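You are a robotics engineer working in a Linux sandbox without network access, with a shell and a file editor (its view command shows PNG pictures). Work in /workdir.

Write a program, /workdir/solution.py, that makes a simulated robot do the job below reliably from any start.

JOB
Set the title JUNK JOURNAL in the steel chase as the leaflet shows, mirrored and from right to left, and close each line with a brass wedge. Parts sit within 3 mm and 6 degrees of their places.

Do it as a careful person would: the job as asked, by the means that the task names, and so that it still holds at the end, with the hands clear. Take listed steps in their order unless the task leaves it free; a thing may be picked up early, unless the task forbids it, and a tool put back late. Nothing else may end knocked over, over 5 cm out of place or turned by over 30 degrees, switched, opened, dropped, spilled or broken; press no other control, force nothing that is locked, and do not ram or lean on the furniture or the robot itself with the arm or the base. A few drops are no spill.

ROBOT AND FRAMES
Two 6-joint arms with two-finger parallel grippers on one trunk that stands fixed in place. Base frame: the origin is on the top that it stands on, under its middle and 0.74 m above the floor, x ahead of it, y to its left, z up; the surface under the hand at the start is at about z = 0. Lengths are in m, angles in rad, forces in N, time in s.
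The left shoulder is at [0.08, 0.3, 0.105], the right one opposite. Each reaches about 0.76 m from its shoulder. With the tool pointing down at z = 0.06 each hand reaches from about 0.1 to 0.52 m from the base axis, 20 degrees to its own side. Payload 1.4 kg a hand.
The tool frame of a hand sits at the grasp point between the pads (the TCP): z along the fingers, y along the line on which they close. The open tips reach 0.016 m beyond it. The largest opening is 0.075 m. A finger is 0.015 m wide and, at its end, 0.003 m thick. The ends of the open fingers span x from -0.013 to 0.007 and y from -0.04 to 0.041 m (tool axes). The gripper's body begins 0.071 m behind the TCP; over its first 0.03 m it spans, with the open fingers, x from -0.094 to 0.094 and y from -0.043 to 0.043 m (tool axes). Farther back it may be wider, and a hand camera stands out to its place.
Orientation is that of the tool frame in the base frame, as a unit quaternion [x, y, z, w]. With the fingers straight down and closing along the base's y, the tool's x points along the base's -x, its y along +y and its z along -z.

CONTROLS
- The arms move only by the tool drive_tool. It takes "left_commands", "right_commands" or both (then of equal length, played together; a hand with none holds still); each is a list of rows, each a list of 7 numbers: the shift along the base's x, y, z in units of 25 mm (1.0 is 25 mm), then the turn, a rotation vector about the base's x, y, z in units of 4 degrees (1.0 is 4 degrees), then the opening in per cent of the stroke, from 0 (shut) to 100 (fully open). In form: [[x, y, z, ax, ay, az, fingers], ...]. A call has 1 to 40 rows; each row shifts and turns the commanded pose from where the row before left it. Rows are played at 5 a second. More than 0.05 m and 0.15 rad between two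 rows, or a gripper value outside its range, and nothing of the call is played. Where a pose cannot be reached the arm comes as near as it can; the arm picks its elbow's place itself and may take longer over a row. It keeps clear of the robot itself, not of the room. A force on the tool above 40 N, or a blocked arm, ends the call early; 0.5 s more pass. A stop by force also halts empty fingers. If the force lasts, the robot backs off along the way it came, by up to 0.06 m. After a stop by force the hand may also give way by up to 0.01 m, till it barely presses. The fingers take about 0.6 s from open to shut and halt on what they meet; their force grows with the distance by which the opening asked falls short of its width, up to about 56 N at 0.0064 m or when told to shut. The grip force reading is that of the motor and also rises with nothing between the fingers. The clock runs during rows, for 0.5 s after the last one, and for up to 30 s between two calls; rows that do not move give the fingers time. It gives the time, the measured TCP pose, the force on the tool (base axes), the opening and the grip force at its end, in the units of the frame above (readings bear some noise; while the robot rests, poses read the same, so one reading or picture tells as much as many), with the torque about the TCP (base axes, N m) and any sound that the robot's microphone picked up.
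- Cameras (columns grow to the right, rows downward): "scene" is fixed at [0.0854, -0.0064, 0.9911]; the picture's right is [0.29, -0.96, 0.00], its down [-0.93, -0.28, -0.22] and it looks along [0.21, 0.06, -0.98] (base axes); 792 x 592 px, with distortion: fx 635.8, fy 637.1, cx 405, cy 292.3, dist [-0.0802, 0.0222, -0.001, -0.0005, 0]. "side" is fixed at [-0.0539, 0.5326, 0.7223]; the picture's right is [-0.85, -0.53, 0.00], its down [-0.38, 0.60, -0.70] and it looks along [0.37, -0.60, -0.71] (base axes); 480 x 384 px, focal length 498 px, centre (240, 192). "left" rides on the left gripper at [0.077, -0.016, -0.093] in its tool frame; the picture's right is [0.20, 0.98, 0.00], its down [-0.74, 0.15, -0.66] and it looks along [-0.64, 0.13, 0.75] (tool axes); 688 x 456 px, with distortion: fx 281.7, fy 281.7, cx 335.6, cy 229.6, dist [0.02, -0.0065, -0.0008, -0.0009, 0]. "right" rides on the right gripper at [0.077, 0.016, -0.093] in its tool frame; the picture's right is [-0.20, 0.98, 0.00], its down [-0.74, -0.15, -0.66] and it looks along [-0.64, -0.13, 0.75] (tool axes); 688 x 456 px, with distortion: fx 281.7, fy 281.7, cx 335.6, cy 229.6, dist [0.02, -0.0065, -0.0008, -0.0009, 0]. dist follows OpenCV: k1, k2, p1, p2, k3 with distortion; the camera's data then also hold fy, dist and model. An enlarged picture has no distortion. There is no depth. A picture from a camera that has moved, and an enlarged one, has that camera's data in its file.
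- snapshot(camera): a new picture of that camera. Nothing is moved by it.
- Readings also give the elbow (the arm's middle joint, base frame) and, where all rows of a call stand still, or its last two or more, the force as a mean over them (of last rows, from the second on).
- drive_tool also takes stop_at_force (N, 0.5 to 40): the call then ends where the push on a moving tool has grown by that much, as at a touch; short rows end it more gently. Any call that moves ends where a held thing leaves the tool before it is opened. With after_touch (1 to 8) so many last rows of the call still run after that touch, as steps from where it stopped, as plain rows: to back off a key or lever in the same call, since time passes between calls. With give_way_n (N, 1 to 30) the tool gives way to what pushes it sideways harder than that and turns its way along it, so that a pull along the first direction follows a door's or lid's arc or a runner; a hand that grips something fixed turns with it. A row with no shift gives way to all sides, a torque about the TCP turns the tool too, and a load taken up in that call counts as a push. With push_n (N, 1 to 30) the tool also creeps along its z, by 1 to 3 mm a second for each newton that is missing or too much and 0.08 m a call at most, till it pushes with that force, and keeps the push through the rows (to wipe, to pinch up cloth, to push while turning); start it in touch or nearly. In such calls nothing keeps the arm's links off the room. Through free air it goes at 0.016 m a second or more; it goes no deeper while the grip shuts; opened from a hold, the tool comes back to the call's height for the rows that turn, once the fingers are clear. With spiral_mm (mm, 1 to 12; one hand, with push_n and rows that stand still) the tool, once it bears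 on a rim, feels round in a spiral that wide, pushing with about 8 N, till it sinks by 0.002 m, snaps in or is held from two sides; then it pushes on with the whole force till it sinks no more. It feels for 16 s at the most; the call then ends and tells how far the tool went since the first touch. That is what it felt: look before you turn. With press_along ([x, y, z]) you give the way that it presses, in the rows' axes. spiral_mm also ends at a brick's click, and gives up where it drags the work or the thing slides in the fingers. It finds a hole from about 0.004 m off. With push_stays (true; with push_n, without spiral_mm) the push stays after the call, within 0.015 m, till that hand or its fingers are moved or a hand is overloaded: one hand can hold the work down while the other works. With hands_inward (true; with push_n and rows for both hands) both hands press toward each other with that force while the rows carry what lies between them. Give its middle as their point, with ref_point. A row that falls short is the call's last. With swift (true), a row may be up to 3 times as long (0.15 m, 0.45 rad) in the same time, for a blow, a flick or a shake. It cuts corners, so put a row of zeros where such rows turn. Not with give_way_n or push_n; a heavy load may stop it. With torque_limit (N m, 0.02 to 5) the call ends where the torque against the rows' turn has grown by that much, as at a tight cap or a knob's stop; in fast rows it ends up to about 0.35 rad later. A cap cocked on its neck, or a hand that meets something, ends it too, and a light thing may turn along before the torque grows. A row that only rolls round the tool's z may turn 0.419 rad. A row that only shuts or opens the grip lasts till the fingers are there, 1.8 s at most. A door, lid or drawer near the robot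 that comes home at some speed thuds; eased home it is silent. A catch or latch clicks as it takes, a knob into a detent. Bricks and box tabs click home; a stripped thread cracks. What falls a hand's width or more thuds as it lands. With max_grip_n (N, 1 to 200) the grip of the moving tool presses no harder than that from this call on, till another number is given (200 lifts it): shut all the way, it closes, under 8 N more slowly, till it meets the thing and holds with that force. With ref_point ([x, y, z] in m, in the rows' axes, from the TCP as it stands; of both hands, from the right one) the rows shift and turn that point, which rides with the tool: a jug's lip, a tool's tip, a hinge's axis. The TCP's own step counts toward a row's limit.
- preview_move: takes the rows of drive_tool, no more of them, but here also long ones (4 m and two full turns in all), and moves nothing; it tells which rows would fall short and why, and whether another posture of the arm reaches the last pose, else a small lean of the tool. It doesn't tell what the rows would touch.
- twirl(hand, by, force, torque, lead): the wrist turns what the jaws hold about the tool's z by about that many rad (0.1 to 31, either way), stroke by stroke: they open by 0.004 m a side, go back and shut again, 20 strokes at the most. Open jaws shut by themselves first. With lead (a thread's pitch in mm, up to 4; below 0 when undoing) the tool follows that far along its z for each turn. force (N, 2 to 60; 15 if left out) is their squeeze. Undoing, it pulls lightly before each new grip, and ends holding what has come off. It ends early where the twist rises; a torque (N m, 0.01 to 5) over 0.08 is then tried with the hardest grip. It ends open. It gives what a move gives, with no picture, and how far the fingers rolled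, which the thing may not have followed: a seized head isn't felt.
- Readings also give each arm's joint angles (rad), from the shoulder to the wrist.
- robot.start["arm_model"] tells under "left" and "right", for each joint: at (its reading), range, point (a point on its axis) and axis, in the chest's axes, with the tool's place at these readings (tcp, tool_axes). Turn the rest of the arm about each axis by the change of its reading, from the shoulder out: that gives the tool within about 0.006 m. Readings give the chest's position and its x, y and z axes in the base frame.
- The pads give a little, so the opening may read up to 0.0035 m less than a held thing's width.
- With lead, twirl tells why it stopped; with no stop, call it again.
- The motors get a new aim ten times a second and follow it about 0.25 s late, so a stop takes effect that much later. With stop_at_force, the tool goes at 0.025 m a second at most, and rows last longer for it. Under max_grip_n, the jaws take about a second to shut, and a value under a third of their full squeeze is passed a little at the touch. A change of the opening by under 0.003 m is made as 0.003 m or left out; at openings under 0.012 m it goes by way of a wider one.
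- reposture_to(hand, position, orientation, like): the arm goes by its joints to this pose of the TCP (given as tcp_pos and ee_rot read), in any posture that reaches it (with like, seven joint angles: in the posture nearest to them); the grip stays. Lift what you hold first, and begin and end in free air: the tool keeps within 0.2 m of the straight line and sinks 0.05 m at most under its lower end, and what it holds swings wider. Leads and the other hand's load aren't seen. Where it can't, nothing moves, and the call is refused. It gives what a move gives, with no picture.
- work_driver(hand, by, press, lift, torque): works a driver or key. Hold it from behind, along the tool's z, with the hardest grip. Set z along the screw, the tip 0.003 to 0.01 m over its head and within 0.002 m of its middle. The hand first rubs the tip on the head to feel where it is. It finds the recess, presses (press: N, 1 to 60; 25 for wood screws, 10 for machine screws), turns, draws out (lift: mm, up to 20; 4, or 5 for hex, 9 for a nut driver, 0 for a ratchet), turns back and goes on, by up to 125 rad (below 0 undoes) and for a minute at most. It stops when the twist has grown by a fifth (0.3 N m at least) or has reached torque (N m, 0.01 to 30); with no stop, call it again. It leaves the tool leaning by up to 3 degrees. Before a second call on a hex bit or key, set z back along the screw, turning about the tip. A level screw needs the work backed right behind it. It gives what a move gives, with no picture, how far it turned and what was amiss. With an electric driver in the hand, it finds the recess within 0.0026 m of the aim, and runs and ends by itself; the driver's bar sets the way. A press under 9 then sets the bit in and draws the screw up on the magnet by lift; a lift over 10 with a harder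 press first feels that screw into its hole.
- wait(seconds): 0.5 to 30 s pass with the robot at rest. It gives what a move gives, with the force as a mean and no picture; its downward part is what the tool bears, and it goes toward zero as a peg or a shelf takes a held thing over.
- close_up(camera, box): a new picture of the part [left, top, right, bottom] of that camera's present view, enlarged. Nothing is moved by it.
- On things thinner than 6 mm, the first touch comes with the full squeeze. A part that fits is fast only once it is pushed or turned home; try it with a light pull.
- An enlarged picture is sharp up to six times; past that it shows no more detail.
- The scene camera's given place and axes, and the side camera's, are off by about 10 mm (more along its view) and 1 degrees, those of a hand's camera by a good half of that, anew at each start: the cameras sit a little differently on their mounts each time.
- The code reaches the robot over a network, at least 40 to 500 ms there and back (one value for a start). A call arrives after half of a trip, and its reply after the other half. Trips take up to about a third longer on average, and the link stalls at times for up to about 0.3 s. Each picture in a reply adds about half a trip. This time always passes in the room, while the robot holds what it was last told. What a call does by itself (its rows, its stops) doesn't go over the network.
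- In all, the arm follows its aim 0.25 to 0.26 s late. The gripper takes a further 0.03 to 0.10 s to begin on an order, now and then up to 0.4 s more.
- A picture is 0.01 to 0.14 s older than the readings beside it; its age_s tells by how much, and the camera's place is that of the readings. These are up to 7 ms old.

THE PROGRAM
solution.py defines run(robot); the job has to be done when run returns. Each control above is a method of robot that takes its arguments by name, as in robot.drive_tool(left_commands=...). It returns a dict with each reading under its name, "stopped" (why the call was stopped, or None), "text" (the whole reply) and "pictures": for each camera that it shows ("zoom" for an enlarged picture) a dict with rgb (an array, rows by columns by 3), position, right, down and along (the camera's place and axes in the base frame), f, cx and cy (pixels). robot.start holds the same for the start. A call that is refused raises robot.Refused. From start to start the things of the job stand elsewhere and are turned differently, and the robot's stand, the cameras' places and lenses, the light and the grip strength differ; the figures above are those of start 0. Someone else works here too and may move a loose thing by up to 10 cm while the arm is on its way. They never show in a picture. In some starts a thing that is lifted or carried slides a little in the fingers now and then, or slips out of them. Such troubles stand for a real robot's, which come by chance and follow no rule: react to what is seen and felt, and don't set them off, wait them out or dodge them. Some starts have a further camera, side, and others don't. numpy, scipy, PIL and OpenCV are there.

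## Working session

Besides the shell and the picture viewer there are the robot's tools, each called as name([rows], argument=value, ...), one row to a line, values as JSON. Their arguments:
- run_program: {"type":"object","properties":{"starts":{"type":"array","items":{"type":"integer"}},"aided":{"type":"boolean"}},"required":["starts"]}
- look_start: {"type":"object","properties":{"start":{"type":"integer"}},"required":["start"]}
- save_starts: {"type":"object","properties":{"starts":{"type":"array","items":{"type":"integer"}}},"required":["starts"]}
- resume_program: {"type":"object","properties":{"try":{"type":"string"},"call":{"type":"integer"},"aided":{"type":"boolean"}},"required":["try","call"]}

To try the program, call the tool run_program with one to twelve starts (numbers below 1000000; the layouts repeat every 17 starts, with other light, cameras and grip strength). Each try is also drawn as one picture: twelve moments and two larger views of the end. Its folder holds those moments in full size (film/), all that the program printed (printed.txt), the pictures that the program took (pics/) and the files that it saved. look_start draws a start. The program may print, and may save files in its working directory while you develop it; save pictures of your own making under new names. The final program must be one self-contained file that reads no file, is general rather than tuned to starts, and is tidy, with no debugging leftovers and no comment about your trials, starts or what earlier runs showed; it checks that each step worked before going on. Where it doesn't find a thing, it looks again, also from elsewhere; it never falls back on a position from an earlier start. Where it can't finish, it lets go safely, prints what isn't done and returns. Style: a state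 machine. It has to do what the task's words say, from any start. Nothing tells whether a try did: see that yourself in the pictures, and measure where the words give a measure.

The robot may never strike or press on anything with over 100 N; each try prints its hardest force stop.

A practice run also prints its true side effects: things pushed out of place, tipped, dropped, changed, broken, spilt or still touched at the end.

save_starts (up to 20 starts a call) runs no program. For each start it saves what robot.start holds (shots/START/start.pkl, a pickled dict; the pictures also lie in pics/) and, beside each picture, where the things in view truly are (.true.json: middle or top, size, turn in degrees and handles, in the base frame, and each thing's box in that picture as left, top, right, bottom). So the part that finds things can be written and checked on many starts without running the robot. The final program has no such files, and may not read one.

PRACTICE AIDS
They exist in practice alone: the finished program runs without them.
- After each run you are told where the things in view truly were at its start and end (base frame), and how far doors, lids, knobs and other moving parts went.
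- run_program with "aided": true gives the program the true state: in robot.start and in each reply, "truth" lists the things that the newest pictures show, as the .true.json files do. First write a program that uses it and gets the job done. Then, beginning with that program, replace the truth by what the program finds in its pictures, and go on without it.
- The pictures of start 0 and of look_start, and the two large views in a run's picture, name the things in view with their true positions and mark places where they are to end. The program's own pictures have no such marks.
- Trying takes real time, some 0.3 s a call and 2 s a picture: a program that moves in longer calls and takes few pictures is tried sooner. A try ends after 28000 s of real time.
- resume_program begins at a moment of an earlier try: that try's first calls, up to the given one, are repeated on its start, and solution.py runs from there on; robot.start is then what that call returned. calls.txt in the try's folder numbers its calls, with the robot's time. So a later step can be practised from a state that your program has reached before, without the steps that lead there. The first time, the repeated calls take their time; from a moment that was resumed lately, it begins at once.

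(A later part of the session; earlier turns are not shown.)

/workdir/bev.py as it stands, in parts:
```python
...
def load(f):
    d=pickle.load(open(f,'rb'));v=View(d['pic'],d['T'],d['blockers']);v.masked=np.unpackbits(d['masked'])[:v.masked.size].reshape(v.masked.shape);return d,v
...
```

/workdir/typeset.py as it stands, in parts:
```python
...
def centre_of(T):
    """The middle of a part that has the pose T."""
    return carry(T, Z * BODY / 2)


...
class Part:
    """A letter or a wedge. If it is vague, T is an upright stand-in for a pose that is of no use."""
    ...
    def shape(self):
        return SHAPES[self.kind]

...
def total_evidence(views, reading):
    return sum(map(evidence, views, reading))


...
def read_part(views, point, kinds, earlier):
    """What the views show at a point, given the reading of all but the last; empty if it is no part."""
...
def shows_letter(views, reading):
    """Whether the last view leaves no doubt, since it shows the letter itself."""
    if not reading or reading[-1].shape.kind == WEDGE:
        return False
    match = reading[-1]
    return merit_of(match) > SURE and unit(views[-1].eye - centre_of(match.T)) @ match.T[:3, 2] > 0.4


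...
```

run_program(starts=[174,175,176,177,178,179,180,181,182,183], aided=true)

```text
start 174: the program ran to its end; ended at 2036 s after 1159 calls; force stops 0; side effects: none; picture: runs/034_start174/film.png
truly, at the start (base frame, m): type chase middle [0.39, -0.335, 0.008], turned -99.0 degrees; letter j block middle [0.249, -0.427, 0.012], turned 143.0 degrees; letter u block middle [0.239, -0.165, 0.012], turned -177.0 degrees; letter n block middle [0.156, -0.481, 0.012], turned -109.0 degrees; letter k block middle [0.218, -0.474, 0.012], turned -54.0 degrees; brass wedge middle [0.402, -0.568, 0.011], turned -148.0 degrees; letter j block middle [0.098, -0.142, 0.012], turned 95.0 degrees; letter o block middle [0.24, -0.38, 0.012], turned 45.0 degrees; letter u block middle [0.442, -0.085, 0.012], turned -111.0 degrees; letter r block middle [0.495, -0.208, 0.012], turned -8.0 degrees; letter n block middle [0.455, -0.505, 0.012], turned -39.0 degrees; letter a block middle [0.274, -0.577, 0.012], turned -99.0 degrees; letter l block middle [0.319, -0.191, 0.012], turned -115.0 degrees; brass wedge middle [0.382, -0.477, 0.011], turned -104.0 degrees; ticket rack middle [0.377, 0.23, 0.023], turned -90.0 degrees; keeper bar middle [0.48, 0.23, 0.011], turned -88.0 degrees
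truly, at the end (base frame, m): type chase middle [0.39, -0.335, 0.008], turned -99.0 degrees; letter j block middle [0.413, -0.378, 0.019], turned -99.0 degrees; letter u block middle [0.416, -0.361, 0.019], turned -99.0 degrees; letter n block middle [0.419, -0.34, 0.019], turned 81.0 degrees; letter k block middle [0.423, -0.319, 0.019], turned -99.0 degrees; brass wedge middle [0.371, -0.261, 0.018], turned -99.0 degrees; letter j block middle [0.349, -0.4, 0.019], turned -99.0 degrees; letter o block middle [0.352, -0.381, 0.019], turned 81.0 degrees; letter u block middle [0.356, -0.36, 0.019], turned -99.0 degrees; letter r block middle [0.358, -0.341, 0.019], turned -99.0 degrees; letter n block middle [0.362, -0.321, 0.019], turned -99.0 degrees; letter a block middle [0.365, -0.298, 0.019], turned -99.0 degrees; letter l block middle [0.369, -0.277, 0.019], turned -99.0 degrees; brass wedge middle [0.426, -0.302, 0.018], turned -99.0 degrees; marbled section middle [0.05, -0.824, 0.013], turned -89.0 degrees; moth section middle [0.19, -0.824, 0.013], turned -91.0 degrees
test drop over N
line_up: test drop
grasp: the fingers don't come down beside N
approach: N isn't where it was seen
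carry: stopped in row 7 (right hand): the held thing left the tool; the commanded pose is now the measured one
test drop mid O
carry: test drop
test drop lift A
carry: test drop
test drop mid W
carry: test drop
set_down: something lies on the spot
Both lines are set and wedged.
robot time 2035 cpu 328 pics 571 calls 1159

start 175: the program ran to its end; ended at 3345 s after 1592 calls; force stops 0; side effects: none; picture: runs/034_start175/film.png
truly, at the start (base frame, m): type chase middle [0.368, -0.001, 0.008], turned -88.0 degrees; letter j block middle [0.104, -0.047, 0.012], turned 118.0 degrees; letter u block middle [0.316, 0.158, 0.012], turned -113.0 degrees; letter n block middle [0.484, -0.028, 0.012], turned -96.0 degrees; letter k block middle [0.276, 0.217, 0.012], turned -41.0 degrees; brass wedge middle [0.252, -0.173, 0.011], turned 99.0 degrees; letter j block middle [0.256, 0.036, 0.012], turned -44.0 degrees; letter o block middle [0.502, 0.092, 0.012], turned -102.0 degrees; letter u block middle [0.443, 0.242, 0.012], turned -61.0 degrees; letter r block middle [0.268, 0.115, 0.012], turned 71.0 degrees; letter n block middle [0.412, -0.201, 0.012], turned -48.0 degrees; letter a block middle [0.502, -0.122, 0.012], turned 73.0 degrees; letter l block middle [0.251, -0.072, 0.012], turned 0.0 degrees; brass wedge middle [0.35, -0.174, 0.011], turned 45.0 degrees; purple ticket pack middle [0.257, 0.395, 0.007], turned -87.0 degrees; green ticket pack middle [0.257, 0.469, 0.007], turned -94.0 degrees
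truly, at the end (base frame, m): type chase middle [0.368, -0.001, 0.008], turned -88.0 degrees; letter j block middle [0.34, -0.073, 0.019], turned -88.0 degrees; letter u block middle [0.398, -0.022, 0.019], turned -88.0 degrees; letter n block middle [0.484, -0.028, 0.012], turned -96.0 degrees; letter k block middle [0.397, 0.02, 0.019], turned -88.0 degrees; brass wedge middle [0.396, 0.038, 0.018], turned 92.0 degrees; letter j block middle [0.399, -0.04, 0.019], turned -88.0 degrees; letter o block middle [0.339, -0.052, 0.019], turned 92.0 degrees; letter u block middle [0.339, -0.03, 0.019], turned -88.0 degrees; letter r block middle [0.202, 0.139, 0.009], turned -38.0 degrees; letter n block middle [0.398, -0.001, 0.019], turned 92.0 degrees; letter a block middle [0.502, -0.122, 0.012], turned 73.0 degrees; letter l block middle [0.251, -0.072, 0.012], turned 0.0 degrees; brass wedge middle [0.35, -0.174, 0.011], turned 45.0 degrees; music section middle [0.05, -0.562, 0.013], turned -89.0 degrees; page rest middle [0.12, -0.562, 0.006], turned -90.0 degrees
test drop lift J
carry: test drop
test drop lift W
carry: test drop
test drop mid R
carry: test drop
approach: R isn't where it was seen
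choose: no R is in reach
approach: R isn't where it was seen
choose: no R is in reach
choose: no R is in reach
Not set: R of JOURNAL, N of JOURNAL, A of JOURNAL, L of JOURNAL, W of JOURNAL
robot time 3345 cpu 588 pics 848 calls 1592

start 176: the program ran to its end; ended at 1785 s after 1113 calls; force stops 0; side effects: none; picture: runs/034_start176/film.png
truly, at the start (base frame, m): type chase middle [0.45, -0.019, 0.008], turned 89.0 degrees; letter j block middle [0.279, -0.032, 0.012], turned -129.0 degrees; letter u block middle [0.359, 0.162, 0.012], turned 40.0 degrees; letter n block middle [0.466, -0.2, 0.012], turned -5.0 degrees; letter k block middle [0.292, 0.166, 0.012], turned -24.0 degrees; brass wedge middle [0.252, -0.17, 0.011], turned 158.0 degrees; letter j block middle [0.418, 0.263, 0.012], turned 169.0 degrees; letter o block middle [0.322, -0.022, 0.012], turned -180.0 degrees; letter u block middle [0.27, 0.259, 0.012], turned 122.0 degrees; letter r block middle [0.417, 0.172, 0.012], turned -109.0 degrees; letter n block middle [0.341, 0.031, 0.012], turned -124.0 degrees; letter a block middle [0.366, -0.209, 0.012], turned -7.0 degrees; letter l block middle [0.188, -0.151, 0.012], turned -19.0 degrees; brass wedge middle [0.302, -0.074, 0.011], turned 115.0 degrees; purple ticket pack middle [0.257, 0.345, 0.007], turned -87.0 degrees; green ticket pack middle [0.257, 0.419, 0.007], turned -94.0 degrees
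truly, at the end (base frame, m): type chase middle [0.45, -0.019, 0.008], turned 89.0 degrees; letter j block middle [0.482, 0.051, 0.019], turned 89.0 degrees; letter u block middle [0.481, 0.01, 0.019], turned 90.0 degrees; letter n block middle [0.481, -0.029, 0.019], turned 89.0 degrees; letter k block middle [0.42, -0.042, 0.019], turned 89.0 degrees; brass wedge middle [0.479, -0.09, 0.018], turned -90.0 degrees; letter j block middle [0.421, 0.019, 0.019], turned 87.0 degrees; letter o block middle [0.481, 0.032, 0.019], turned -91.0 degrees; letter u block middle [0.42, 0.001, 0.019], turned 89.0 degrees; letter r block middle [0.481, -0.009, 0.019], turned 89.0 degrees; letter n block middle [0.42, -0.02, 0.019], turned -91.0 degrees; letter a block middle [0.48, -0.052, 0.019], turned 90.0 degrees; letter l block middle [0.48, -0.073, 0.019], turned 90.0 degrees; brass wedge middle [0.42, -0.059, 0.018], turned 89.0 degrees; marbled section middle [0.05, -0.524, 0.013], turned -89.0 degrees; music section middle [0.05, -0.612, 0.013], turned -89.0 degrees
test drop over N
line_up: test drop
test drop low J
lower: test drop
lower: the part doesn't enter the slot
lower: the part doesn't enter the slot
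set_down: something lies on the spot
set_down: something lies on the spot
test drop over O
line_up: test drop
choose: no O is in reach
inspect: a part doesn't sit in its place
grasp: R isn't where it was seen
test drop over W
line_up: test drop
approach: W isn't where it was seen
Both lines are set and wedged.
robot time 1785 cpu 284 pics 476 calls 1113

start 177: the program ran to its end; ended at 1139 s after 730 calls; force stops 0; side effects: none; picture: runs/034_start177/film.png
truly, at the start (base frame, m): type chase middle [0.378, -0.246, 0.008], turned -89.0 degrees; letter j block middle [0.358, -0.45, 0.012], turned 164.0 degrees; letter u block middle [0.309, -0.028, 0.012], turned 159.0 degrees; letter n block middle [0.257, -0.239, 0.012], turned -143.0 degrees; letter k block middle [0.506, -0.125, 0.012], turned -65.0 degrees; brass wedge middle [0.249, -0.539, 0.011], turned 101.0 degrees; letter j block middle [0.494, -0.252, 0.012], turned -46.0 degrees; letter o block middle [0.484, -0.196, 0.012], turned 67.0 degrees; letter u block middle [0.278, -0.163, 0.012], turned 28.0 degrees; letter r block middle [0.374, 0.014, 0.012], turned -105.0 degrees; letter n block middle [0.303, -0.398, 0.012], turned -77.0 degrees; letter a block middle [0.145, -0.375, 0.012], turned -107.0 degrees; letter l block middle [0.474, 0.005, 0.012], turned -160.0 degrees; brass wedge middle [0.24, -0.401, 0.011], turned 2.0 degrees; ticket rack middle [0.377, 0.33, 0.023], turned -90.0 degrees; keeper bar middle [0.48, 0.33, 0.011], turned -88.0 degrees
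truly, at the end (base frame, m): type chase middle [0.378, -0.246, 0.008], turned -89.0 degrees; letter j block middle [0.409, -0.285, 0.019], turned -89.0 degrees; letter u block middle [0.408, -0.267, 0.019], turned -89.0 degrees; letter n block middle [0.407, -0.246, 0.019], turned -89.0 degrees; letter k block middle [0.407, -0.225, 0.019], turned -89.0 degrees; brass wedge middle [0.346, -0.177, 0.018], turned -89.0 degrees; letter j block middle [0.349, -0.317, 0.019], turned -89.0 degrees; letter o block middle [0.348, -0.298, 0.019], turned 91.0 degrees; letter u block middle [0.348, -0.276, 0.019], turned -89.0 degrees; letter r block middle [0.348, -0.257, 0.019], turned -90.0 degrees; letter n block middle [0.347, -0.237, 0.019], turned -89.0 degrees; letter a block middle [0.347, -0.214, 0.019], turned -89.0 degrees; letter l block middle [0.347, -0.193, 0.019], turned -89.0 degrees; brass wedge middle [0.407, -0.207, 0.018], turned 91.0 degrees; marbled section middle [0.05, -0.724, 0.013], turned -89.0 degrees; orange ticket pack middle [0.257, 0.441, 0.007], turned -83.0 degrees
test drop over W
line_up: test drop
test drop lift J
carry: test drop
carry: stopped in row 6 (right hand): the held thing left the tool; the commanded pose is now the measured one
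carry: stopped in row 1 (right hand): the held thing left the tool; the commanded pose is now the measured one
test drop over L
line_up: test drop
Both lines are set and wedged.
robot time 1139 cpu 140 pics 279 calls 730

start 178: the program ran to its end; ended at 1303 s after 937 calls; force stops 0; side effects: none; picture: runs/034_start178/film.png
truly, at the start (base frame, m): type chase middle [0.332, -0.027, 0.008], turned -89.0 degrees; letter j block middle [0.342, -0.201, 0.012], turned 11.0 degrees; letter u block middle [0.394, 0.233, 0.012], turned 81.0 degrees; letter n block middle [0.408, -0.198, 0.012], turned -74.0 degrees; letter k block middle [0.194, 0.147, 0.012], turned -113.0 degrees; brass wedge middle [0.098, -0.022, 0.011], turned -179.0 degrees; letter j block middle [0.429, 0.018, 0.012], turned -18.0 degrees; letter o block middle [0.427, -0.266, 0.012], turned -15.0 degrees; letter u block middle [0.229, -0.113, 0.012], turned -17.0 degrees; letter r block middle [0.433, 0.116, 0.012], turned -10.0 degrees; letter n block middle [0.302, 0.133, 0.012], turned -36.0 degrees; letter a block middle [0.159, -0.122, 0.012], turned 102.0 degrees; letter l block middle [0.194, 0.09, 0.012], turned 5.0 degrees; brass wedge middle [0.227, -0.2, 0.011], turned -166.0 degrees; purple ticket pack middle [0.207, 0.395, 0.007], turned -87.0 degrees; green ticket pack middle [0.207, 0.469, 0.007], turned -94.0 degrees
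truly, at the end (base frame, m): type chase middle [0.332, -0.027, 0.008], turned -89.0 degrees; letter j block middle [0.304, -0.099, 0.019], turned -89.0 degrees; letter u block middle [0.303, -0.058, 0.019], turned -89.0 degrees; letter n block middle [0.362, -0.027, 0.019], turned -89.0 degrees; letter k block middle [0.361, -0.006, 0.019], turned -89.0 degrees; brass wedge middle [0.301, 0.044, 0.018], turned -89.0 degrees; letter j block middle [0.364, -0.066, 0.019], turned -89.0 degrees; letter o block middle [0.303, -0.079, 0.019], turned 91.0 degrees; letter u block middle [0.363, -0.048, 0.019], turned -89.0 degrees; letter r block middle [0.303, -0.039, 0.019], turned -89.0 degrees; letter n block middle [0.302, -0.019, 0.019], turned -88.0 degrees; letter a block middle [0.301, 0.005, 0.019], turned -88.0 degrees; letter l block middle [0.301, 0.026, 0.019], turned -89.0 degrees; brass wedge middle [0.361, 0.012, 0.018], turned -88.0 degrees; page rest middle [0.07, -0.562, 0.006], turned -90.0 degrees; music section middle [0.0, -0.562, 0.013], turned -89.0 degrees
test drop over N
line_up: test drop
grasp: K isn't where it was seen
test drop low W
lower: test drop
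lower: the part doesn't enter the slot
test drop over N
line_up: test drop
Both lines are set and wedged.
robot time 1303 cpu 278 pics 493 calls 937

start 179: the program ran to its end; ended at 1447 s after 860 calls; force stops 0; side effects: none; picture: runs/034_start179/film.png
truly, at the start (base frame, m): type chase middle [0.381, -0.413, 0.008], turned -88.0 degrees; letter j block middle [0.292, -0.636, 0.012], turned 50.0 degrees; letter u block middle [0.363, -0.565, 0.012], turned -89.0 degrees; letter n block middle [0.488, -0.582, 0.012], turned -55.0 degrees; letter k block middle [0.317, -0.234, 0.012], turned 16.0 degrees; brass wedge middle [0.212, -0.634, 0.011], turned -47.0 degrees; letter j block middle [0.278, -0.152, 0.012], turned -15.0 degrees; letter o block middle [0.3, -0.707, 0.012], turned -101.0 degrees; letter u block middle [0.494, -0.414, 0.012], turned -123.0 degrees; letter r block middle [0.501, -0.299, 0.012], turned 167.0 degrees; letter n block middle [0.205, -0.522, 0.012], turned -108.0 degrees; letter a block middle [0.256, -0.403, 0.012], turned -64.0 degrees; letter l block middle [0.467, -0.184, 0.012], turned -16.0 degrees; brass wedge middle [0.156, -0.585, 0.011], turned 59.0 degrees; orange ticket pack middle [0.257, 0.241, 0.007], turned -83.0 degrees; ticket rack middle [0.377, 0.13, 0.023], turned -90.0 degrees
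truly, at the end (base frame, m): type chase middle [0.381, -0.413, 0.008], turned -88.0 degrees; letter j block middle [0.413, -0.451, 0.019], turned -88.0 degrees; letter u block middle [0.411, -0.433, 0.019], turned -88.0 degrees; letter n block middle [0.351, -0.404, 0.019], turned -88.0 degrees; letter k block middle [0.41, -0.391, 0.019], turned -88.0 degrees; brass wedge middle [0.409, -0.374, 0.018], turned 92.0 degrees; letter j block middle [0.353, -0.485, 0.019], turned -88.0 degrees; letter o block middle [0.352, -0.465, 0.019], turned -88.0 degrees; letter u block middle [0.352, -0.444, 0.019], turned -88.0 degrees; letter r block middle [0.351, -0.425, 0.019], turned -88.0 degrees; letter n block middle [0.411, -0.412, 0.019], turned 92.0 degrees; letter a block middle [0.349, -0.381, 0.019], turned -88.0 degrees; letter l block middle [0.349, -0.36, 0.019], turned -89.0 degrees; brass wedge middle [0.348, -0.343, 0.018], turned 91.0 degrees; orange ticket pack middle [0.257, 0.241, 0.007], turned -83.0 degrees; marbled section middle [0.05, -0.924, 0.013], turned -89.0 degrees
test drop over J
line_up: test drop
approach: N isn't where it was seen
test drop over O
line_up: test drop
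lower: the part has shifted in the fingers
inspect: a part doesn't sit in its place
test drop mid A
carry: test drop
test drop mid W
carry: test drop
Both lines are set and wedged.
robot time 1447 cpu 164 pics 317 calls 860

start 180: the program ran to its end; ended at 1360 s after 779 calls; force stops 0; side effects: none; picture: runs/034_start180/film.png
truly, at the start (base frame, m): type chase middle [0.366, 0.0, 0.008], turned -88.0 degrees; letter j block middle [0.172, -0.135, 0.012], turned -11.0 degrees; letter u block middle [0.467, 0.201, 0.012], turned 121.0 degrees; letter n block middle [0.491, -0.007, 0.012], turned -179.0 degrees; letter k block middle [0.501, -0.232, 0.012], turned 98.0 degrees; brass wedge middle [0.307, -0.171, 0.011], turned 7.0 degrees; letter j block middle [0.218, 0.086, 0.012], turned 87.0 degrees; letter o block middle [0.22, -0.101, 0.012], turned -168.0 degrees; letter u block middle [0.213, -0.041, 0.012], turned 74.0 degrees; letter r block middle [0.132, 0.165, 0.012], turned -77.0 degrees; letter n block middle [0.249, 0.034, 0.012], turned 92.0 degrees; letter a block middle [0.352, -0.177, 0.012], turned 111.0 degrees; letter l block middle [0.397, 0.235, 0.012], turned 143.0 degrees; brass wedge middle [0.399, -0.156, 0.011], turned 98.0 degrees; purple ticket pack middle [0.257, 0.345, 0.007], turned -87.0 degrees; green ticket pack middle [0.257, 0.419, 0.007], turned -94.0 degrees
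truly, at the end (base frame, m): type chase middle [0.366, 0.0, 0.008], turned -88.0 degrees; letter j block middle [0.398, -0.038, 0.019], turned -87.0 degrees; letter u block middle [0.337, -0.031, 0.019], turned -88.0 degrees; letter n block middle [0.335, 0.008, 0.019], turned 92.0 degrees; letter k block middle [0.395, 0.022, 0.019], turned -87.0 degrees; brass wedge middle [0.394, 0.04, 0.018], turned 93.0 degrees; letter j block middle [0.339, -0.072, 0.019], turned -88.0 degrees; letter o block middle [0.338, -0.053, 0.019], turned -88.0 degrees; letter u block middle [0.397, -0.02, 0.019], turned -87.0 degrees; letter r block middle [0.337, -0.012, 0.019], turned -88.0 degrees; letter n block middle [0.396, 0.0, 0.019], turned 93.0 degrees; letter a block middle [0.335, 0.032, 0.019], turned -88.0 degrees; letter l block middle [0.334, 0.053, 0.019], turned -88.0 degrees; brass wedge middle [0.332, 0.07, 0.018], turned 92.0 degrees; marbled section middle [0.05, -0.524, 0.013], turned -89.0 degrees; music section middle [0.05, -0.612, 0.013], turned -89.0 degrees
test drop lift J
carry: test drop
test drop lift W
carry: test drop
test drop over R
line_up: test drop
inspect: a part doesn't sit in its place
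Both lines are set and wedged.
robot time 1360 cpu 138 pics 288 calls 779

start 181: the program ran to its end; ended at 2391 s after 1176 calls; force stops 0; side effects: none; picture: runs/034_start181/film.png
truly, at the start (base frame, m): type chase middle [0.387, -0.312, 0.008], turned -87.0 degrees; letter j block middle [0.246, -0.602, 0.012], turned -96.0 degrees; letter u block middle [0.362, -0.481, 0.012], turned 140.0 degrees; letter n block middle [0.42, -0.489, 0.012], turned 92.0 degrees; letter k block middle [0.5, -0.308, 0.012], turned -100.0 degrees; brass wedge middle [0.163, -0.386, 0.011], turned 180.0 degrees; letter j block middle [0.233, -0.16, 0.012], turned 94.0 degrees; letter o block middle [0.239, -0.547, 0.012], turned 125.0 degrees; letter u block middle [0.254, -0.376, 0.012], turned -177.0 degrees; letter r block middle [0.393, -0.125, 0.012], turned 149.0 degrees; letter n block middle [0.265, -0.696, 0.012], turned 15.0 degrees; letter a block middle [0.283, -0.437, 0.012], turned -35.0 degrees; letter l block middle [0.441, -0.532, 0.012], turned 18.0 degrees; brass wedge middle [0.236, -0.493, 0.011], turned 116.0 degrees; ticket rack middle [0.377, 0.23, 0.023], turned -90.0 degrees; keeper bar middle [0.48, 0.23, 0.011], turned -88.0 degrees
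truly, at the end (base frame, m): type chase middle [0.387, -0.312, 0.008], turned -87.0 degrees; letter j block middle [0.419, -0.35, 0.019], turned -87.0 degrees; letter u block middle [0.359, -0.343, 0.019], turned -87.0 degrees; letter n block middle [0.417, -0.311, 0.019], turned 93.0 degrees; letter k block middle [0.417, -0.29, 0.019], turned -87.0 degrees; brass wedge middle [0.416, -0.273, 0.018], turned -87.0 degrees; letter j block middle [0.36, -0.384, 0.019], turned -87.0 degrees; letter o block middle [0.36, -0.365, 0.019], turned 93.0 degrees; letter u block middle [0.418, -0.332, 0.019], turned -87.0 degrees; letter r block middle [0.358, -0.324, 0.019], turned -88.0 degrees; letter n block middle [0.357, -0.304, 0.019], turned -88.0 degrees; letter a block middle [0.356, -0.281, 0.019], turned -88.0 degrees; letter l block middle [0.355, -0.26, 0.019], turned -88.0 degrees; brass wedge middle [0.354, -0.243, 0.018], turned 92.0 degrees; marbled section middle [0.05, -0.824, 0.013], turned -89.0 degrees; moth section middle [0.19, -0.824, 0.013], turned -91.0 degrees
test drop mid W
carry: test drop
grasp: the fingers don't come down beside W
fish: the fingers didn't close on what lies in the chase
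test drop over U
line_up: test drop
test drop over R
line_up: test drop
approach: R isn't where it was seen
approach: R isn't where it was seen
test drop lift L
carry: test drop
grasp: the fingers don't come down beside W
Both lines are set and wedged.
robot time 2391 cpu 379 pics 559 calls 1176

start 182: the program ran to its end; ended at 3116 s after 1679 calls; force stops 1, the hardest at 48 N; side effects: none; picture: runs/034_start182/film.png
truly, at the start (base frame, m): type chase middle [0.353, 0.062, 0.008], turned -77.0 degrees; letter j block middle [0.328, -0.294, 0.012], turned -43.0 degrees; letter u block middle [0.171, 0.213, 0.012], turned 74.0 degrees; letter n block middle [0.454, -0.255, 0.012], turned -174.0 degrees; letter k block middle [0.463, -0.162, 0.012], turned 47.0 degrees; brass wedge middle [0.082, -0.146, 0.011], turned -38.0 degrees; letter j block middle [0.31, 0.237, 0.012], turned 167.0 degrees; letter o block middle [0.49, -0.02, 0.012], turned 164.0 degrees; letter u block middle [0.487, 0.093, 0.012], turned 77.0 degrees; letter r block middle [0.244, 0.249, 0.012], turned 75.0 degrees; letter n block middle [0.499, -0.079, 0.012], turned -123.0 degrees; letter a block middle [0.378, -0.199, 0.012], turned 145.0 degrees; letter l block middle [0.506, 0.249, 0.012], turned -75.0 degrees; brass wedge middle [0.267, -0.195, 0.011], turned -121.0 degrees; purple ticket pack middle [0.257, 0.395, 0.007], turned -87.0 degrees; green ticket pack middle [0.257, 0.469, 0.007], turned -94.0 degrees
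truly, at the end (base frame, m): type chase middle [0.353, 0.062, 0.008], turned -77.0 degrees; letter j block middle [0.34, -0.014, 0.019], turned -77.0 degrees; letter u block middle [0.207, 0.039, 0.01], turned -104.0 degrees; letter n block middle [0.382, 0.068, 0.019], turned -77.0 degrees; letter k block middle [0.377, 0.089, 0.019], turned -77.0 degrees; brass wedge middle [0.309, 0.218, 0.007], turned 1.0 degrees; letter j block middle [0.391, 0.031, 0.019], turned -77.0 degrees; letter o block middle [0.335, 0.007, 0.019], turned 103.0 degrees; letter u block middle [0.387, 0.048, 0.019], turned -77.0 degrees; letter r block middle [0.244, 0.249, 0.012], turned 75.0 degrees; letter n block middle [0.499, -0.079, 0.012], turned -123.0 degrees; letter a block middle [0.378, -0.199, 0.012], turned 145.0 degrees; letter l block middle [0.506, 0.249, 0.012], turned -75.0 degrees; brass wedge middle [0.373, 0.106, 0.018], turned -77.0 degrees; music section middle [0.05, -0.562, 0.013], turned -89.0 degrees; page rest middle [0.12, -0.562, 0.006], turned -90.0 degrees
test drop lift N
carry: test drop
test drop mid U
carry: test drop
inspect: a part doesn't sit in its place
line_up: the part doesn't come in line with the slot
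line_up: the part doesn't come in line with the slot
line_up: the part doesn't come in line with the slot
set_down: stopped in row 15 (left hand): the held thing left the tool; the commanded pose is now the measured one
set_down: stopped in row 15 (left hand): the force on the tool passed its limit at 48 N (the readings are from after the stop); the commanded pose is now the measured one
approach: W isn't where it was seen
grasp: U isn't where it was seen
choose: no U is in reach
choose: no U is in reach
choose: no U is in reach
Not set: U of JOURNAL, R of JOURNAL, N of JOURNAL, A of JOURNAL, L of JOURNAL, W of JOURNAL
robot time 3116 cpu 331 pics 699 calls 1679

start 183: the program ran to its end; ended at 1544 s after 876 calls; force stops 0; side effects: none; picture: runs/034_start183/film.png
truly, at the start (base frame, m): type chase middle [0.389, -0.005, 0.008], turned 1.0 degrees; letter j block middle [0.337, -0.097, 0.012], turned -110.0 degrees; letter u block middle [0.257, 0.198, 0.012], turned -135.0 degrees; letter n block middle [0.29, -0.33, 0.012], turned -140.0 degrees; letter k block middle [0.337, 0.221, 0.012], turned -10.0 degrees; brass wedge middle [0.402, -0.379, 0.011], turned -115.0 degrees; letter j block middle [0.166, 0.041, 0.012], turned 155.0 degrees; letter o block middle [0.354, -0.214, 0.012], turned -158.0 degrees; letter u block middle [0.308, 0.151, 0.012], turned -87.0 degrees; letter r block middle [0.364, 0.1, 0.012], turned -124.0 degrees; letter n block middle [0.233, -0.088, 0.012], turned 155.0 degrees; letter a block middle [0.145, -0.1, 0.012], turned -132.0 degrees; letter l block middle [0.29, -0.141, 0.012], turned -15.0 degrees; brass wedge middle [0.445, -0.139, 0.011], turned -112.0 degrees; purple ticket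 pack middle [0.257, 0.295, 0.007], turned -87.0 degrees; green ticket pack middle [0.257, 0.369, 0.007], turned -94.0 degrees
truly, at the end (base frame, m): type chase middle [0.389, -0.005, 0.008], turned 1.0 degrees; letter j block middle [0.428, 0.026, 0.019], turned 1.0 degrees; letter u block middle [0.42, -0.034, 0.019], turned 1.0 degrees; letter n block middle [0.381, -0.035, 0.019], turned -179.0 degrees; letter k block middle [0.367, 0.025, 0.019], turned 0.0 degrees; brass wedge middle [0.349, 0.024, 0.018], turned -179.0 degrees; letter j block middle [0.461, -0.033, 0.019], turned 1.0 degrees; letter o block middle [0.441, -0.034, 0.019], turned -179.0 degrees; letter u block middle [0.41, 0.026, 0.019], turned 1.0 degrees; letter r block middle [0.401, -0.035, 0.019], turned 1.0 degrees; letter n block middle [0.389, 0.025, 0.019], turned -180.0 degrees; letter a block middle [0.357, -0.035, 0.019], turned 1.0 degrees; letter l block middle [0.337, -0.036, 0.019], turned 1.0 degrees; brass wedge middle [0.318, -0.036, 0.018], turned -179.0 degrees; marbled section middle [0.05, -0.574, 0.013], turned -89.0 degrees; moth section middle [0.19, -0.574, 0.013], turned -91.0 degrees
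inspect: a part doesn't sit in its place
test drop mid K
carry: test drop
test drop over A
line_up: test drop
inspect: a part doesn't sit in its place
test drop over W
line_up: test drop
lower: the part doesn't enter the slot
Both lines are set and wedged.
robot time 1544 cpu 179 pics 361 calls 876
```

```bash
cd /workdir; grep -n "DROP mid R" runs/034_start175/log.txt; awk '/DROP mid R/{f=1} f' runs/034_start175/log.txt | grep -E "PRINT|PLAN|LOOSE|== (fish|examine|survey)|part \[|pic .*(approach|examine) [RJ]" | sed -E 's/LOOSE.*( R[0-9]\([^)]*\)).*missing/LOOSE \1 missing/; s/LOOSE [A-Z0-9(),| -]*missing/LOOSE missing/' | cut -c1-200 | head -70
```

```text
627:1083.8 DROP mid R [268.  83.  60.]
1087.7 PRINT carry: test drop
1128.6 == survey 8 right cpu 106 call 532
1139.5 LOOSE missing {'R': 1} leads [[344.0, -181.0], [491.0, 406.0], [214.0, -454.0]]
1139.5 == examine 8 left cpu 123 call 562
1195.5    pic 241 examine R 0.28/0.76 W 0.20/1.00 call 567
1195.5 LOOSE missing {'R': 1} leads [[219.0, 109.0], [206.0, 136.0], [200.0, -9.0]]
1195.5 == examine 8 left cpu 127 call 570
1205.2 LOOSE missing {'R': 1} leads [[206.0, 136.0], [200.0, -9.0], [246.0, 214.0]]
1205.2 == examine 8 left cpu 127 call 576
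1221.9    pic 246 examine R 1.00/0.54 W 0.62/1.00 call 580
1232.8    pic 247 examine R 0.76/1.00 call 583
1246.2    pic 248 examine R 1.00/1.00 call 586
1246.2    pic 249 examine R 1.00/1.00 call 589
1246.2 LOOSE missing {'R': 1} leads [[200.0, -9.0], [246.0, 214.0], [238.0, -63.0]]
1246.2 == examine 8 right cpu 146 call 589
1270.6 LOOSE missing {'R': 1} leads [[246.0, 214.0], [238.0, -63.0], [200.0, 211.0]]
1270.6 == examine 8 left cpu 146 call 597
1290.2 LOOSE missing {'R': 1} leads [[238.0, -63.0], [200.0, 211.0], [420.0, -9.0]]
1290.2 == examine 8 left cpu 147 call 605
1302.0 LOOSE missing {'R': 1} leads [[238.0, -63.0], [200.0, 211.0], [420.0, -9.0]]
1302.0 == examine 8 right cpu 147 call 611
1321.4 LOOSE missing {'R': 1} leads [[200.0, 211.0], [420.0, -9.0], [420.0, 211.0]]
1321.4 == examine 8 left cpu 148 call 620
1343.5 LOOSE missing {'R': 1} leads [[420.0, -9.0], [420.0, 211.0], [124.0, 264.0]]
1343.5 == examine 8 right cpu 148 call 628
1366.5 LOOSE missing {'R': 1} leads [[420.0, 211.0], [124.0, 264.0], [344.0, -181.0]]
1366.5 == examine 8 left cpu 149 call 638
1389.0 LOOSE missing {'R': 1} leads [[124.0, 264.0], [355.0, -141.0], [344.0, -181.0]]
1389.0 == examine 8 left cpu 149 call 646
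1389.0 LOOSE missing {'R': 1} leads [[355.0, -141.0], [344.0, -181.0], [71.0, 271.0]]
1389.0 == examine 8 right cpu 149 call 646
1408.1 LOOSE missing {'R': 1} leads [[344.0, -181.0], [71.0, 271.0], [548.0, -29.0]]
1408.1 == examine 8 right cpu 149 call 654
1424.9    pic 270 examine R 0.80/0.75 W 0.74/1.26 call 658
1437.6    pic 271 examine R 0.81/0.56 call 661
1450.3    pic 272 examine R 0.79/0.72 call 664
1450.3    pic 273 examine R 0.64/1.00 call 667
1450.3 LOOSE missing {'R': 1} leads [[71.0, 271.0], [548.0, -29.0], [545.0, -76.0]]
1450.3 == examine 8 left cpu 174 call 667
1467.8 LOOSE missing {'R': 1} leads [[548.0, -29.0], [545.0, -76.0], [200.0, -229.0]]
1467.8 == examine 8 right cpu 174 call 669
1480.0 LOOSE missing {'R': 1} leads [[545.0, -76.0], [200.0, -229.0], [214.0, 396.0]]
1480.0 == examine 8 left cpu 175 call 673
1507.2 LOOSE missing {'R': 1} leads [[545.0, -76.0], [200.0, -229.0], [214.0, 396.0]]
1507.2 == examine 8 right cpu 175 call 682
1526.8 LOOSE missing {'R': 1} leads [[200.0, -229.0], [214.0, 396.0], [595.0, 41.0]]
1526.8 == examine 8 right cpu 175 call 688
1538.6 LOOSE missing {'R': 1} leads [[214.0, 396.0], [592.0, 94.0], [595.0, 41.0]]
1538.6 == examine 8 left cpu 175 call 694
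1559.2 LOOSE missing {'R': 1} leads [[592.0, 94.0], [595.0, 41.0], [420.0, -229.0]]
1559.2 == examine 8 left cpu 175 call 702
1559.2 LOOSE missing {'R': 1} leads [[592.0, 94.0], [595.0, 41.0], [339.0, 406.0]]
1559.2 == examine 8 left cpu 175 call 702
1568.3 LOOSE missing {'R': 1} leads [[595.0, 41.0], [339.0, 406.0], [420.0, -229.0]]
1568.3 == examine 8 left cpu 175 call 705
1571.9    pic 284 examine R 0.73/1.00 W 0.57/1.00 call 709
1571.9 LOOSE missing {} leads [[339.0, 406.0], [420.0, -229.0], [389.0, 409.0]]
1571.9 PLAN R left cost 9.4 detour to [355.  180.4   9.2  69.3  69.3 -69.3] from [580.9  54.2   8.4   9.6  88.6   2.3] hold [  18.     0.    -2.1   -0.  -130.    -0. ] open 41
1591.7 PRINT approach: R isn't where it was seen
1591.7    pic 285 approach R 0.53/1.00 call 715
1591.7 == survey 8 left cpu 181 call 715
1734.6 LOOSE missing {'R': 1} leads [[344.0, -181.0], [491.0, 406.0], [214.0, -454.0]]
1734.6 == examine 8 left cpu 251 call 840
1791.2    pic 397 examine R 0.77/1.00 W 0.69/1.00 call 847
1791.2 LOOSE missing {} leads [[599.0, 26.0], [266.0, 91.0], [214.0, 89.0]]
1791.2 PRINT choose: no R is in reach
1791.2 == survey 8 left cpu 257 call 847
1948.2 LOOSE missing {'R': 1} leads [[344.0, -181.0], [491.0, 406.0], [214.0, -454.0]]
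1948.2 == examine 8 left cpu 330 call 977
2002.1    pic 514 examine R 0.75/1.00 W 0.59/1.00 call 983
```

```bash
cd /workdir && python ovm.py start175:246,247,248,249,284,270 && cat ovm.py | head -20; awk '/DROP mid R/{f=1} f' runs/034_start175/log.txt | grep -E "pic (24[6-9]|2[0-3][0-9]) " | cut -c1-120 | tail -32
```

```text
import sys,cv2,glob
from dbg import sheet
ims=[]
for a in sys.argv[1:]:
    r,ns=a.split(':');run=sorted(glob.glob('runs/*'+r))[-1]
    ims+=[cv2.imread('%s/ov/%03d.jpg'%(run,int(n))) for n in ns.split(',')]
n=2 if len(ims)<=4 else 3
w=688 if n==2 else 600
ims=[cv2.resize(i,(w,int(w*456/688)),interpolation=cv2.INTER_AREA) for i in ims]
sheet(ims,'ov',min(n,len(ims)))
1139.5    pic 212 survey C 1.00/0.85 call 535
1139.5    pic 213 survey  call 536
1139.5    pic 214 survey W 0.93/1.00 L 0.42/1.00 call 537
1139.5    pic 215 survey W 0.44/1.00 L 0.18/1.00 call 538
1139.5    pic 216 survey W 0.45/1.00 U 0.23/1.00 call 539
1139.5    pic 217 survey W 0.35/1.00 L 0.14/1.00 call 540
1139.5    pic 218 survey W 0.57/1.00 J 0.31/1.00 call 541
1139.5    pic 219 survey W 0.64/1.00 N 0.48/1.00 call 542
1139.5    pic 220 survey W 0.48/1.00 L 0.27/1.00 call 543
1139.5    pic 221 survey W 0.48/1.00 L 0.29/1.00 call 544
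1139.5    pic 222 survey W 0.32/1.00 J 0.21/1.00 call 545
1139.5    pic 223 survey W 0.46/1.00 L 0.38/1.00 call 546
1139.5    pic 224 survey W 0.67/1.00 J 0.43/1.00 call 547
1139.5    pic 225 survey C 0.94/0.82 call 548
1139.5    pic 226 survey  call 549
1139.5    pic 227 survey W 0.90/1.00 J 0.40/1.00 call 550
1139.5    pic 228 survey W 0.54/1.00 J 0.23/1.00 call 551
1139.5    pic 229 survey W 0.61/1.00 K 0.36/1.00 call 552
1139.5    pic 230 survey W 0.31/1.00 J 0.23/1.00 call 553
1139.5    pic 231 survey W 0.73/1.00 J 0.32/1.00 call 554
1139.5    pic 232 survey W 0.32/1.00 call 555
1139.5    pic 233 survey W 0.37/1.00 L 0.22/1.00 call 556
1139.5    pic 234 survey W 0.36/0.86 call 557
1139.5    pic 235 survey W 0.36/1.00 L 0.23/1.00 call 558
1139.5    pic 236 survey W 0.46/1.00 call 559
1139.5    pic 237 survey W 0.41/0.91 call 560
1139.5    pic 238 survey W 0.30/1.00 J 0.18/1.00 call 561
1139.5    pic 239 survey W 0.28/1.00 call 562
1221.9    pic 246 examine R 1.00/0.54 W 0.62/1.00 call 580
1232.8    pic 247 examine R 0.76/1.00 call 583
1246.2    pic 248 examine R 1.00/1.00 call 586
1246.2    pic 249 examine R 1.00/1.00 call 589
```

View /workdir/pics/ov.png

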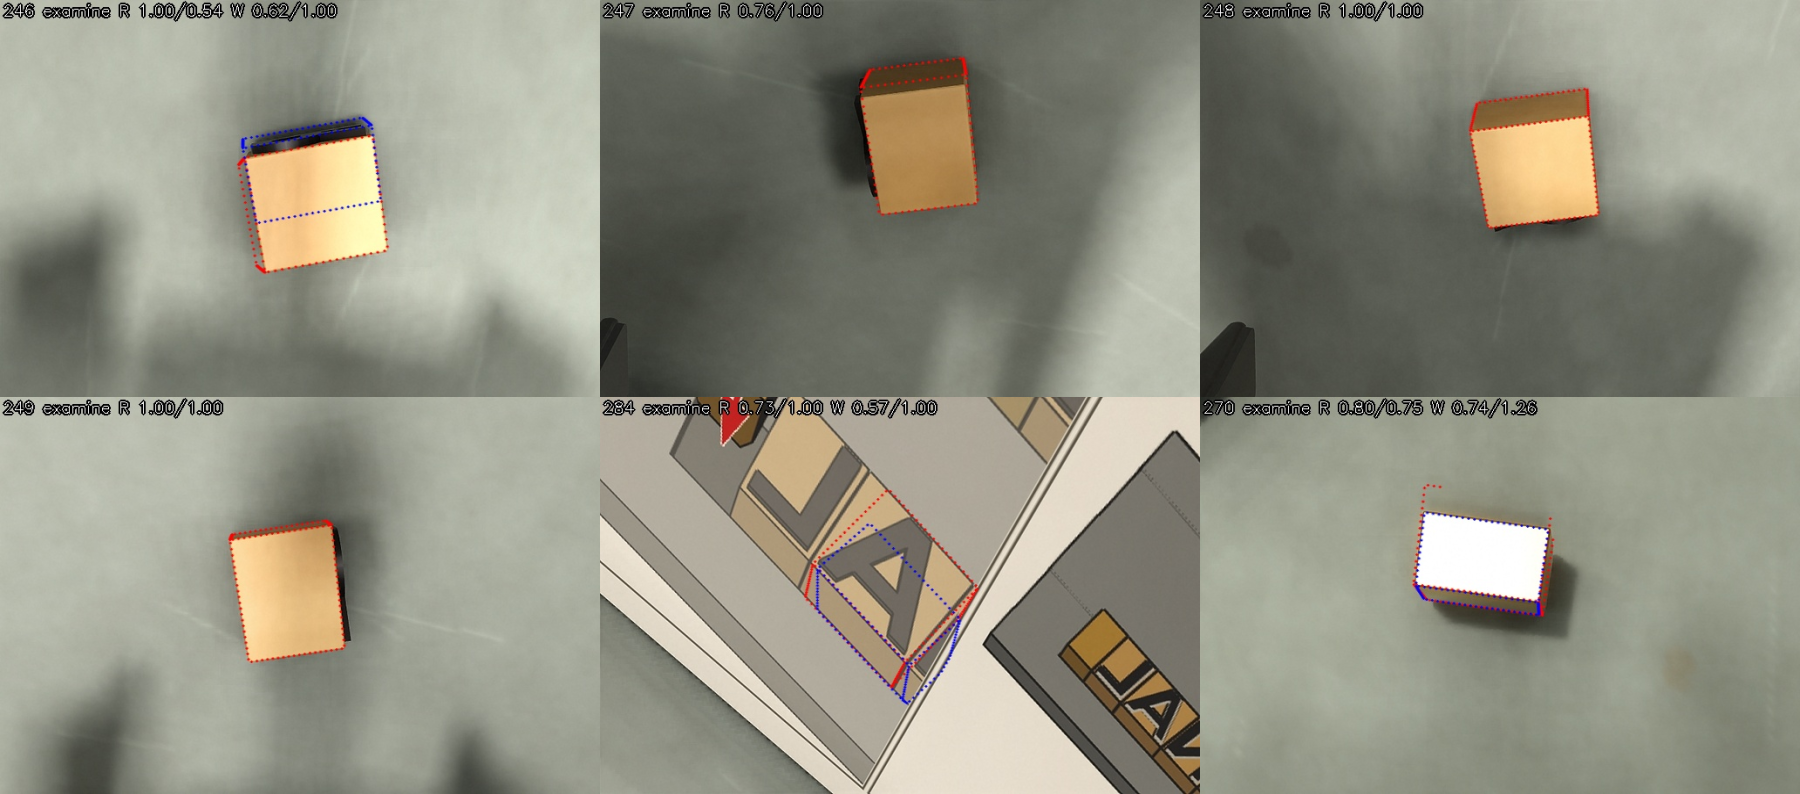

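```bash
cd /workdir && grep -E "LOOSE|DROP|PLAN" runs/034_start175/log.txt | head -24 | cut -c1-330 | awk 'NR==1 || /DROP/ || /LOOSE/' | head -14; python - <<'E'
import pickle,numpy as np
np.set_printoptions(precision=1,suppress=True,linewidth=200)
import typeset as ts
for n in (246,247,248,249):
    d=pickle.load(open('runs/034_start175/ov/%03d.pkl'%n,'rb'))
    ms=sorted(d['matches'],key=lambda m:-m[2])[:3]
    print(n,[(m[0],(ts.centre_of(m[1])*1e3),round(m[2],2)) for m in ms])
E
```

```text
  56.2 LOOSE W0(356,-175,0|44) W0(259,-176,0|98) A0(508,-124,0|73) O0(509,91,0|77) N0(489,-30,0|83) N0(417,-203,0|131) U0(451,242,0|-61) L0(256,-72,0|0) K0(283,217,0|-40) J0(109,-46,0|117) U0(323,159,0|-113) R0(275,116,0|70) J0(262,36,0|-44) missing {} leads [[489.0, 418.0], [232.0, -452.0], [344.0, 416.0]]
 138.4 DROP lift J [255.  30.  52.]
 153.1 LOOSE A0(497,-135,0|71) O0(503,80,0|76) N0(481,-41,0|81) N0(403,-211,0|130) U0(449,232,0|-63) L0(256,-72,0|0) K0(280,212,0|-42) J0(100,-47,0|116) U0(319,153,0|-115) R0(270,111,0|69) W0(356,-175,0|44) W0(259,-176,0|98) missing {'J': 1} leads [[344.0, -182.0], [246.0, -179.0], [494.0, 406.0]]
 212.8 LOOSE A0(497,-135,0|71) O0(503,80,0|76) N0(481,-41,0|81) N0(403,-211,0|130) U0(449,232,0|-63) L0(256,-72,0|0) K0(280,212,0|-42) J0(100,-47,0|116) U0(319,153,0|-115) R0(270,111,0|69) W0(356,-175,0|44) W0(259,-176,0|98) J0(255,30,0|-45) missing {} leads [[200.0, -9.0], [219.0, 106.0], [420.0, -9.0]]
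 522.4 DROP lift W [ 247. -179.   57.]
 583.2 LOOSE A0(497,-135,0|71) O0(503,80,0|76) N0(481,-41,0|81) U0(449,232,0|-63) L0(256,-72,0|0) J0(100,-47,0|116) R0(270,111,0|69) W0(356,-175,0|44) missing {'W': 1} leads [[344.0, -182.0], [247.0, -179.0], [492.0, 406.0]]
 660.9 LOOSE A0(497,-135,0|71) O0(503,80,0|76) N0(481,-41,0|81) U0(449,232,0|-63) L0(256,-72,0|0) J0(100,-47,0|116) R0(270,111,0|69) W0(356,-175,0|44) W0(244,-179,-7|-82) missing {} leads [[200.0, -229.0], [344.0, -182.0], [200.0, -9.0]]
1083.8 DROP mid R [268.  83.  60.]
1139.5 LOOSE A0(497,-135,0|71) N0(481,-41,0|81) L0(256,-72,0|0) W0(356,-175,0|44) missing {'R': 1} leads [[344.0, -181.0], [491.0, 406.0], [214.0, -454.0]]
1195.5 LOOSE A0(497,-135,0|71) N0(481,-41,0|81) L0(256,-72,0|0) W0(356,-175,0|44) missing {'R': 1} leads [[219.0, 109.0], [206.0, 136.0], [200.0, -9.0]]
1205.2 LOOSE A0(497,-135,0|71) N0(481,-41,0|81) L0(256,-72,0|0) W0(356,-175,0|44) missing {'R': 1} leads [[206.0, 136.0], [200.0, -9.0], [246.0, 214.0]]
246 [('R', array([203.5, 136.6,   8.3]), np.float64(1.0)), ('R', array([203.5, 136.6,   8.3]), np.float64(1.0)), ('R', array([203.5, 136.6,   8.3]), np.float64(1.0))]
247 [('R', array([192.1, 136. ,  37.7]), np.float64(0.76)), ('R', array([192.1, 136. ,  37.8]), np.float64(0.75)), ('R', array([192.1, 135.9,  40.3]), np.float64(0.75))]
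248 [('R', array([204.5, 137.5,   9.6]), np.float64(1.0)), ('R', array([204.5, 137.5,   9.6]), np.float64(1.0)), ('R', array([203.2, 148.2,  34.3]), np.float64(0.75))]
249 [('R', array([206.1, 135.3,  10.2]), np.float64(1.0)), ('R', array([206.1, 135.3,  10.2]), np.float64(1.0)), ('R', array([206.1, 135.3,  10.2]), np.float64(1.0))]
```

```bash
cd /workdir && cat bev.py | head -20; cat > rp.py <<'E'
import sys,glob,numpy as np
np.set_printoptions(precision=1,suppress=True,linewidth=200)
import typeset as ts
from bev import load
run=sorted(glob.glob('runs/*'+sys.argv[1]))[-1];kinds=sys.argv[2];point=np.array(eval(sys.argv[3]))*1e-3
views,reading=[],[]
for n in sys.argv[4].split(','):
    v=load('%s/ov/%03d.pkl'%(run,int(n)));v=v[0] if isinstance(v,tuple) else v
    views.append(v);reading=ts.read_part(views,ts.centre_of(reading[-1].T) if reading else point,kinds,reading)
    print(n,[(m.shape.kind,ts.Part(m.shape.kind,m.T).rest,ts.centre_of(m.T)*1e3,'%.2f/%.2f'%m[2:]) for m in reading],ts.total_evidence(views,reading),ts.shows_letter(views,reading))
E
python rp.py start175 R "(204,137,11)" 246,247,248,249
```

```text
from dbg import *
import pickle,glob,random
from scipy.optimize import least_squares
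def load(f):
    d=pickle.load(open(f,'rb'));v=View(d['pic'],d['T'],d['blockers']);v.masked=np.unpackbits(d['masked'])[:v.masked.size].reshape(v.masked.shape);return d,v
if __name__=='__main__':
  random.seed(1);fs=glob.glob('runs/019_start10[2567]/ov/*.pkl');random.shuffle(fs);D=[]
  P0,A0,_=CHASE.edges
  grp=np.where(np.abs(P0[:,0])>.1,0,np.where(np.abs(P0[:,1])>.06,1,np.where(np.abs(A0[:,0])>.5,2,np.where(P0[:,1]>0,3,4))))
  N=np.cross(A0,Z)*np.where(grp<2,1,-1)[:,None]
  for f in fs:
    d,v=load(f);m=[m for m in d['matches'] if m[0]=='C']
    if not m or v.eye[2]>.4: continue
    _,T,s=max(m,key=lambda m:m[2])
    if s<.65: continue
    pts=carry(T,P0);keep=v.shows(pts)&v.unblocked(pts)
    if keep.sum()<120: continue
    e=Outline(pts[keep],A0[keep]@T[:3,:3].T,CHASE.edges.side[keep]@T[:3,:3].T)
    sc=v.pixels_per_metre(T[:3,3]);t,n,ok=nearest_edges(v,e,'brightness',max(2.5,.9e-3*sc))
    idx=np.nonzero(keep)[0][ok];v.rgb=None;v.masked=None;D.append((v,T,idx,t[ok],n[ok]))Traceback (most recent call last):
  File "/workdir/rp.py", line 9, in <module>
    views.append(v);reading=ts.read_part(views,ts.centre_of(reading[-1].T) if reading else point,kinds,reading)
                            ~~~~~~~~~~~~^^^^^^^^^^^^^^^^^^^^^^^^^^^^^^^^^^^^^^^^^^^^^^^^^^^^^^^^^^^^^^^^^^^^^^^
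  File "/workdir/typeset.py", line 1186, in read_part
    match = None if earlier else identify(views[0], point)
                                 ~~~~~~~~^^^^^^^^^^^^^^^^^
  File "/workdir/typeset.py", line 1151, in identify
    matches = [refine(view, shape, T, ON_TABLE) for _, shape, T in search(view, guesses, 14 * MM)[:8]]
                                                                   ~~~~~~^^^^^^^^^^^^^^^^^^^^^^^^
  File "/workdir/typeset.py", line 376, in search
    eye = carry(to_plane, view.eye)
                          ^^^^^^^^
AttributeError: 'dict' object has no attribute 'eye'
```

```bash
cd /workdir && sed -i 's/v=v\[0\] if/v=v[1] if/' rp.py && python rp.py start175 R "(204,137,11)" 246,247,248,249
```

```text
246 [('R', 3, array([203.42, 136.65,   8.2 ]), '1.00/1.00')] 78.0 False
247 [('R', 3, array([203.4 , 136.66,   8.2 ]), '1.00/1.00'), ('R', 3, array([202.62, 137.43,   9.1 ]), '0.94/1.00')] 188.0 False
248 [('R', 4, array([203.39, 136.7 ,   8.18]), '1.00/1.00'), ('R', 4, array([202.62, 137.43,   9.09]), '0.93/1.00'), ('R', 4, array([204.47, 137.46,   9.49]), '0.98/1.00')] 309.0 False
249 [('R', 4, array([203.39, 136.7 ,   8.19]), '1.00/1.00'), ('R', 4, array([202.63, 137.43,   9.07]), '0.91/1.00'), ('R', 4, array([204.47, 137.46,   9.49]), '0.98/1.00'), ('R', 4, array([206.13, 135.23,  10.26]), '0.99/1.00')] 429.0 False
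```

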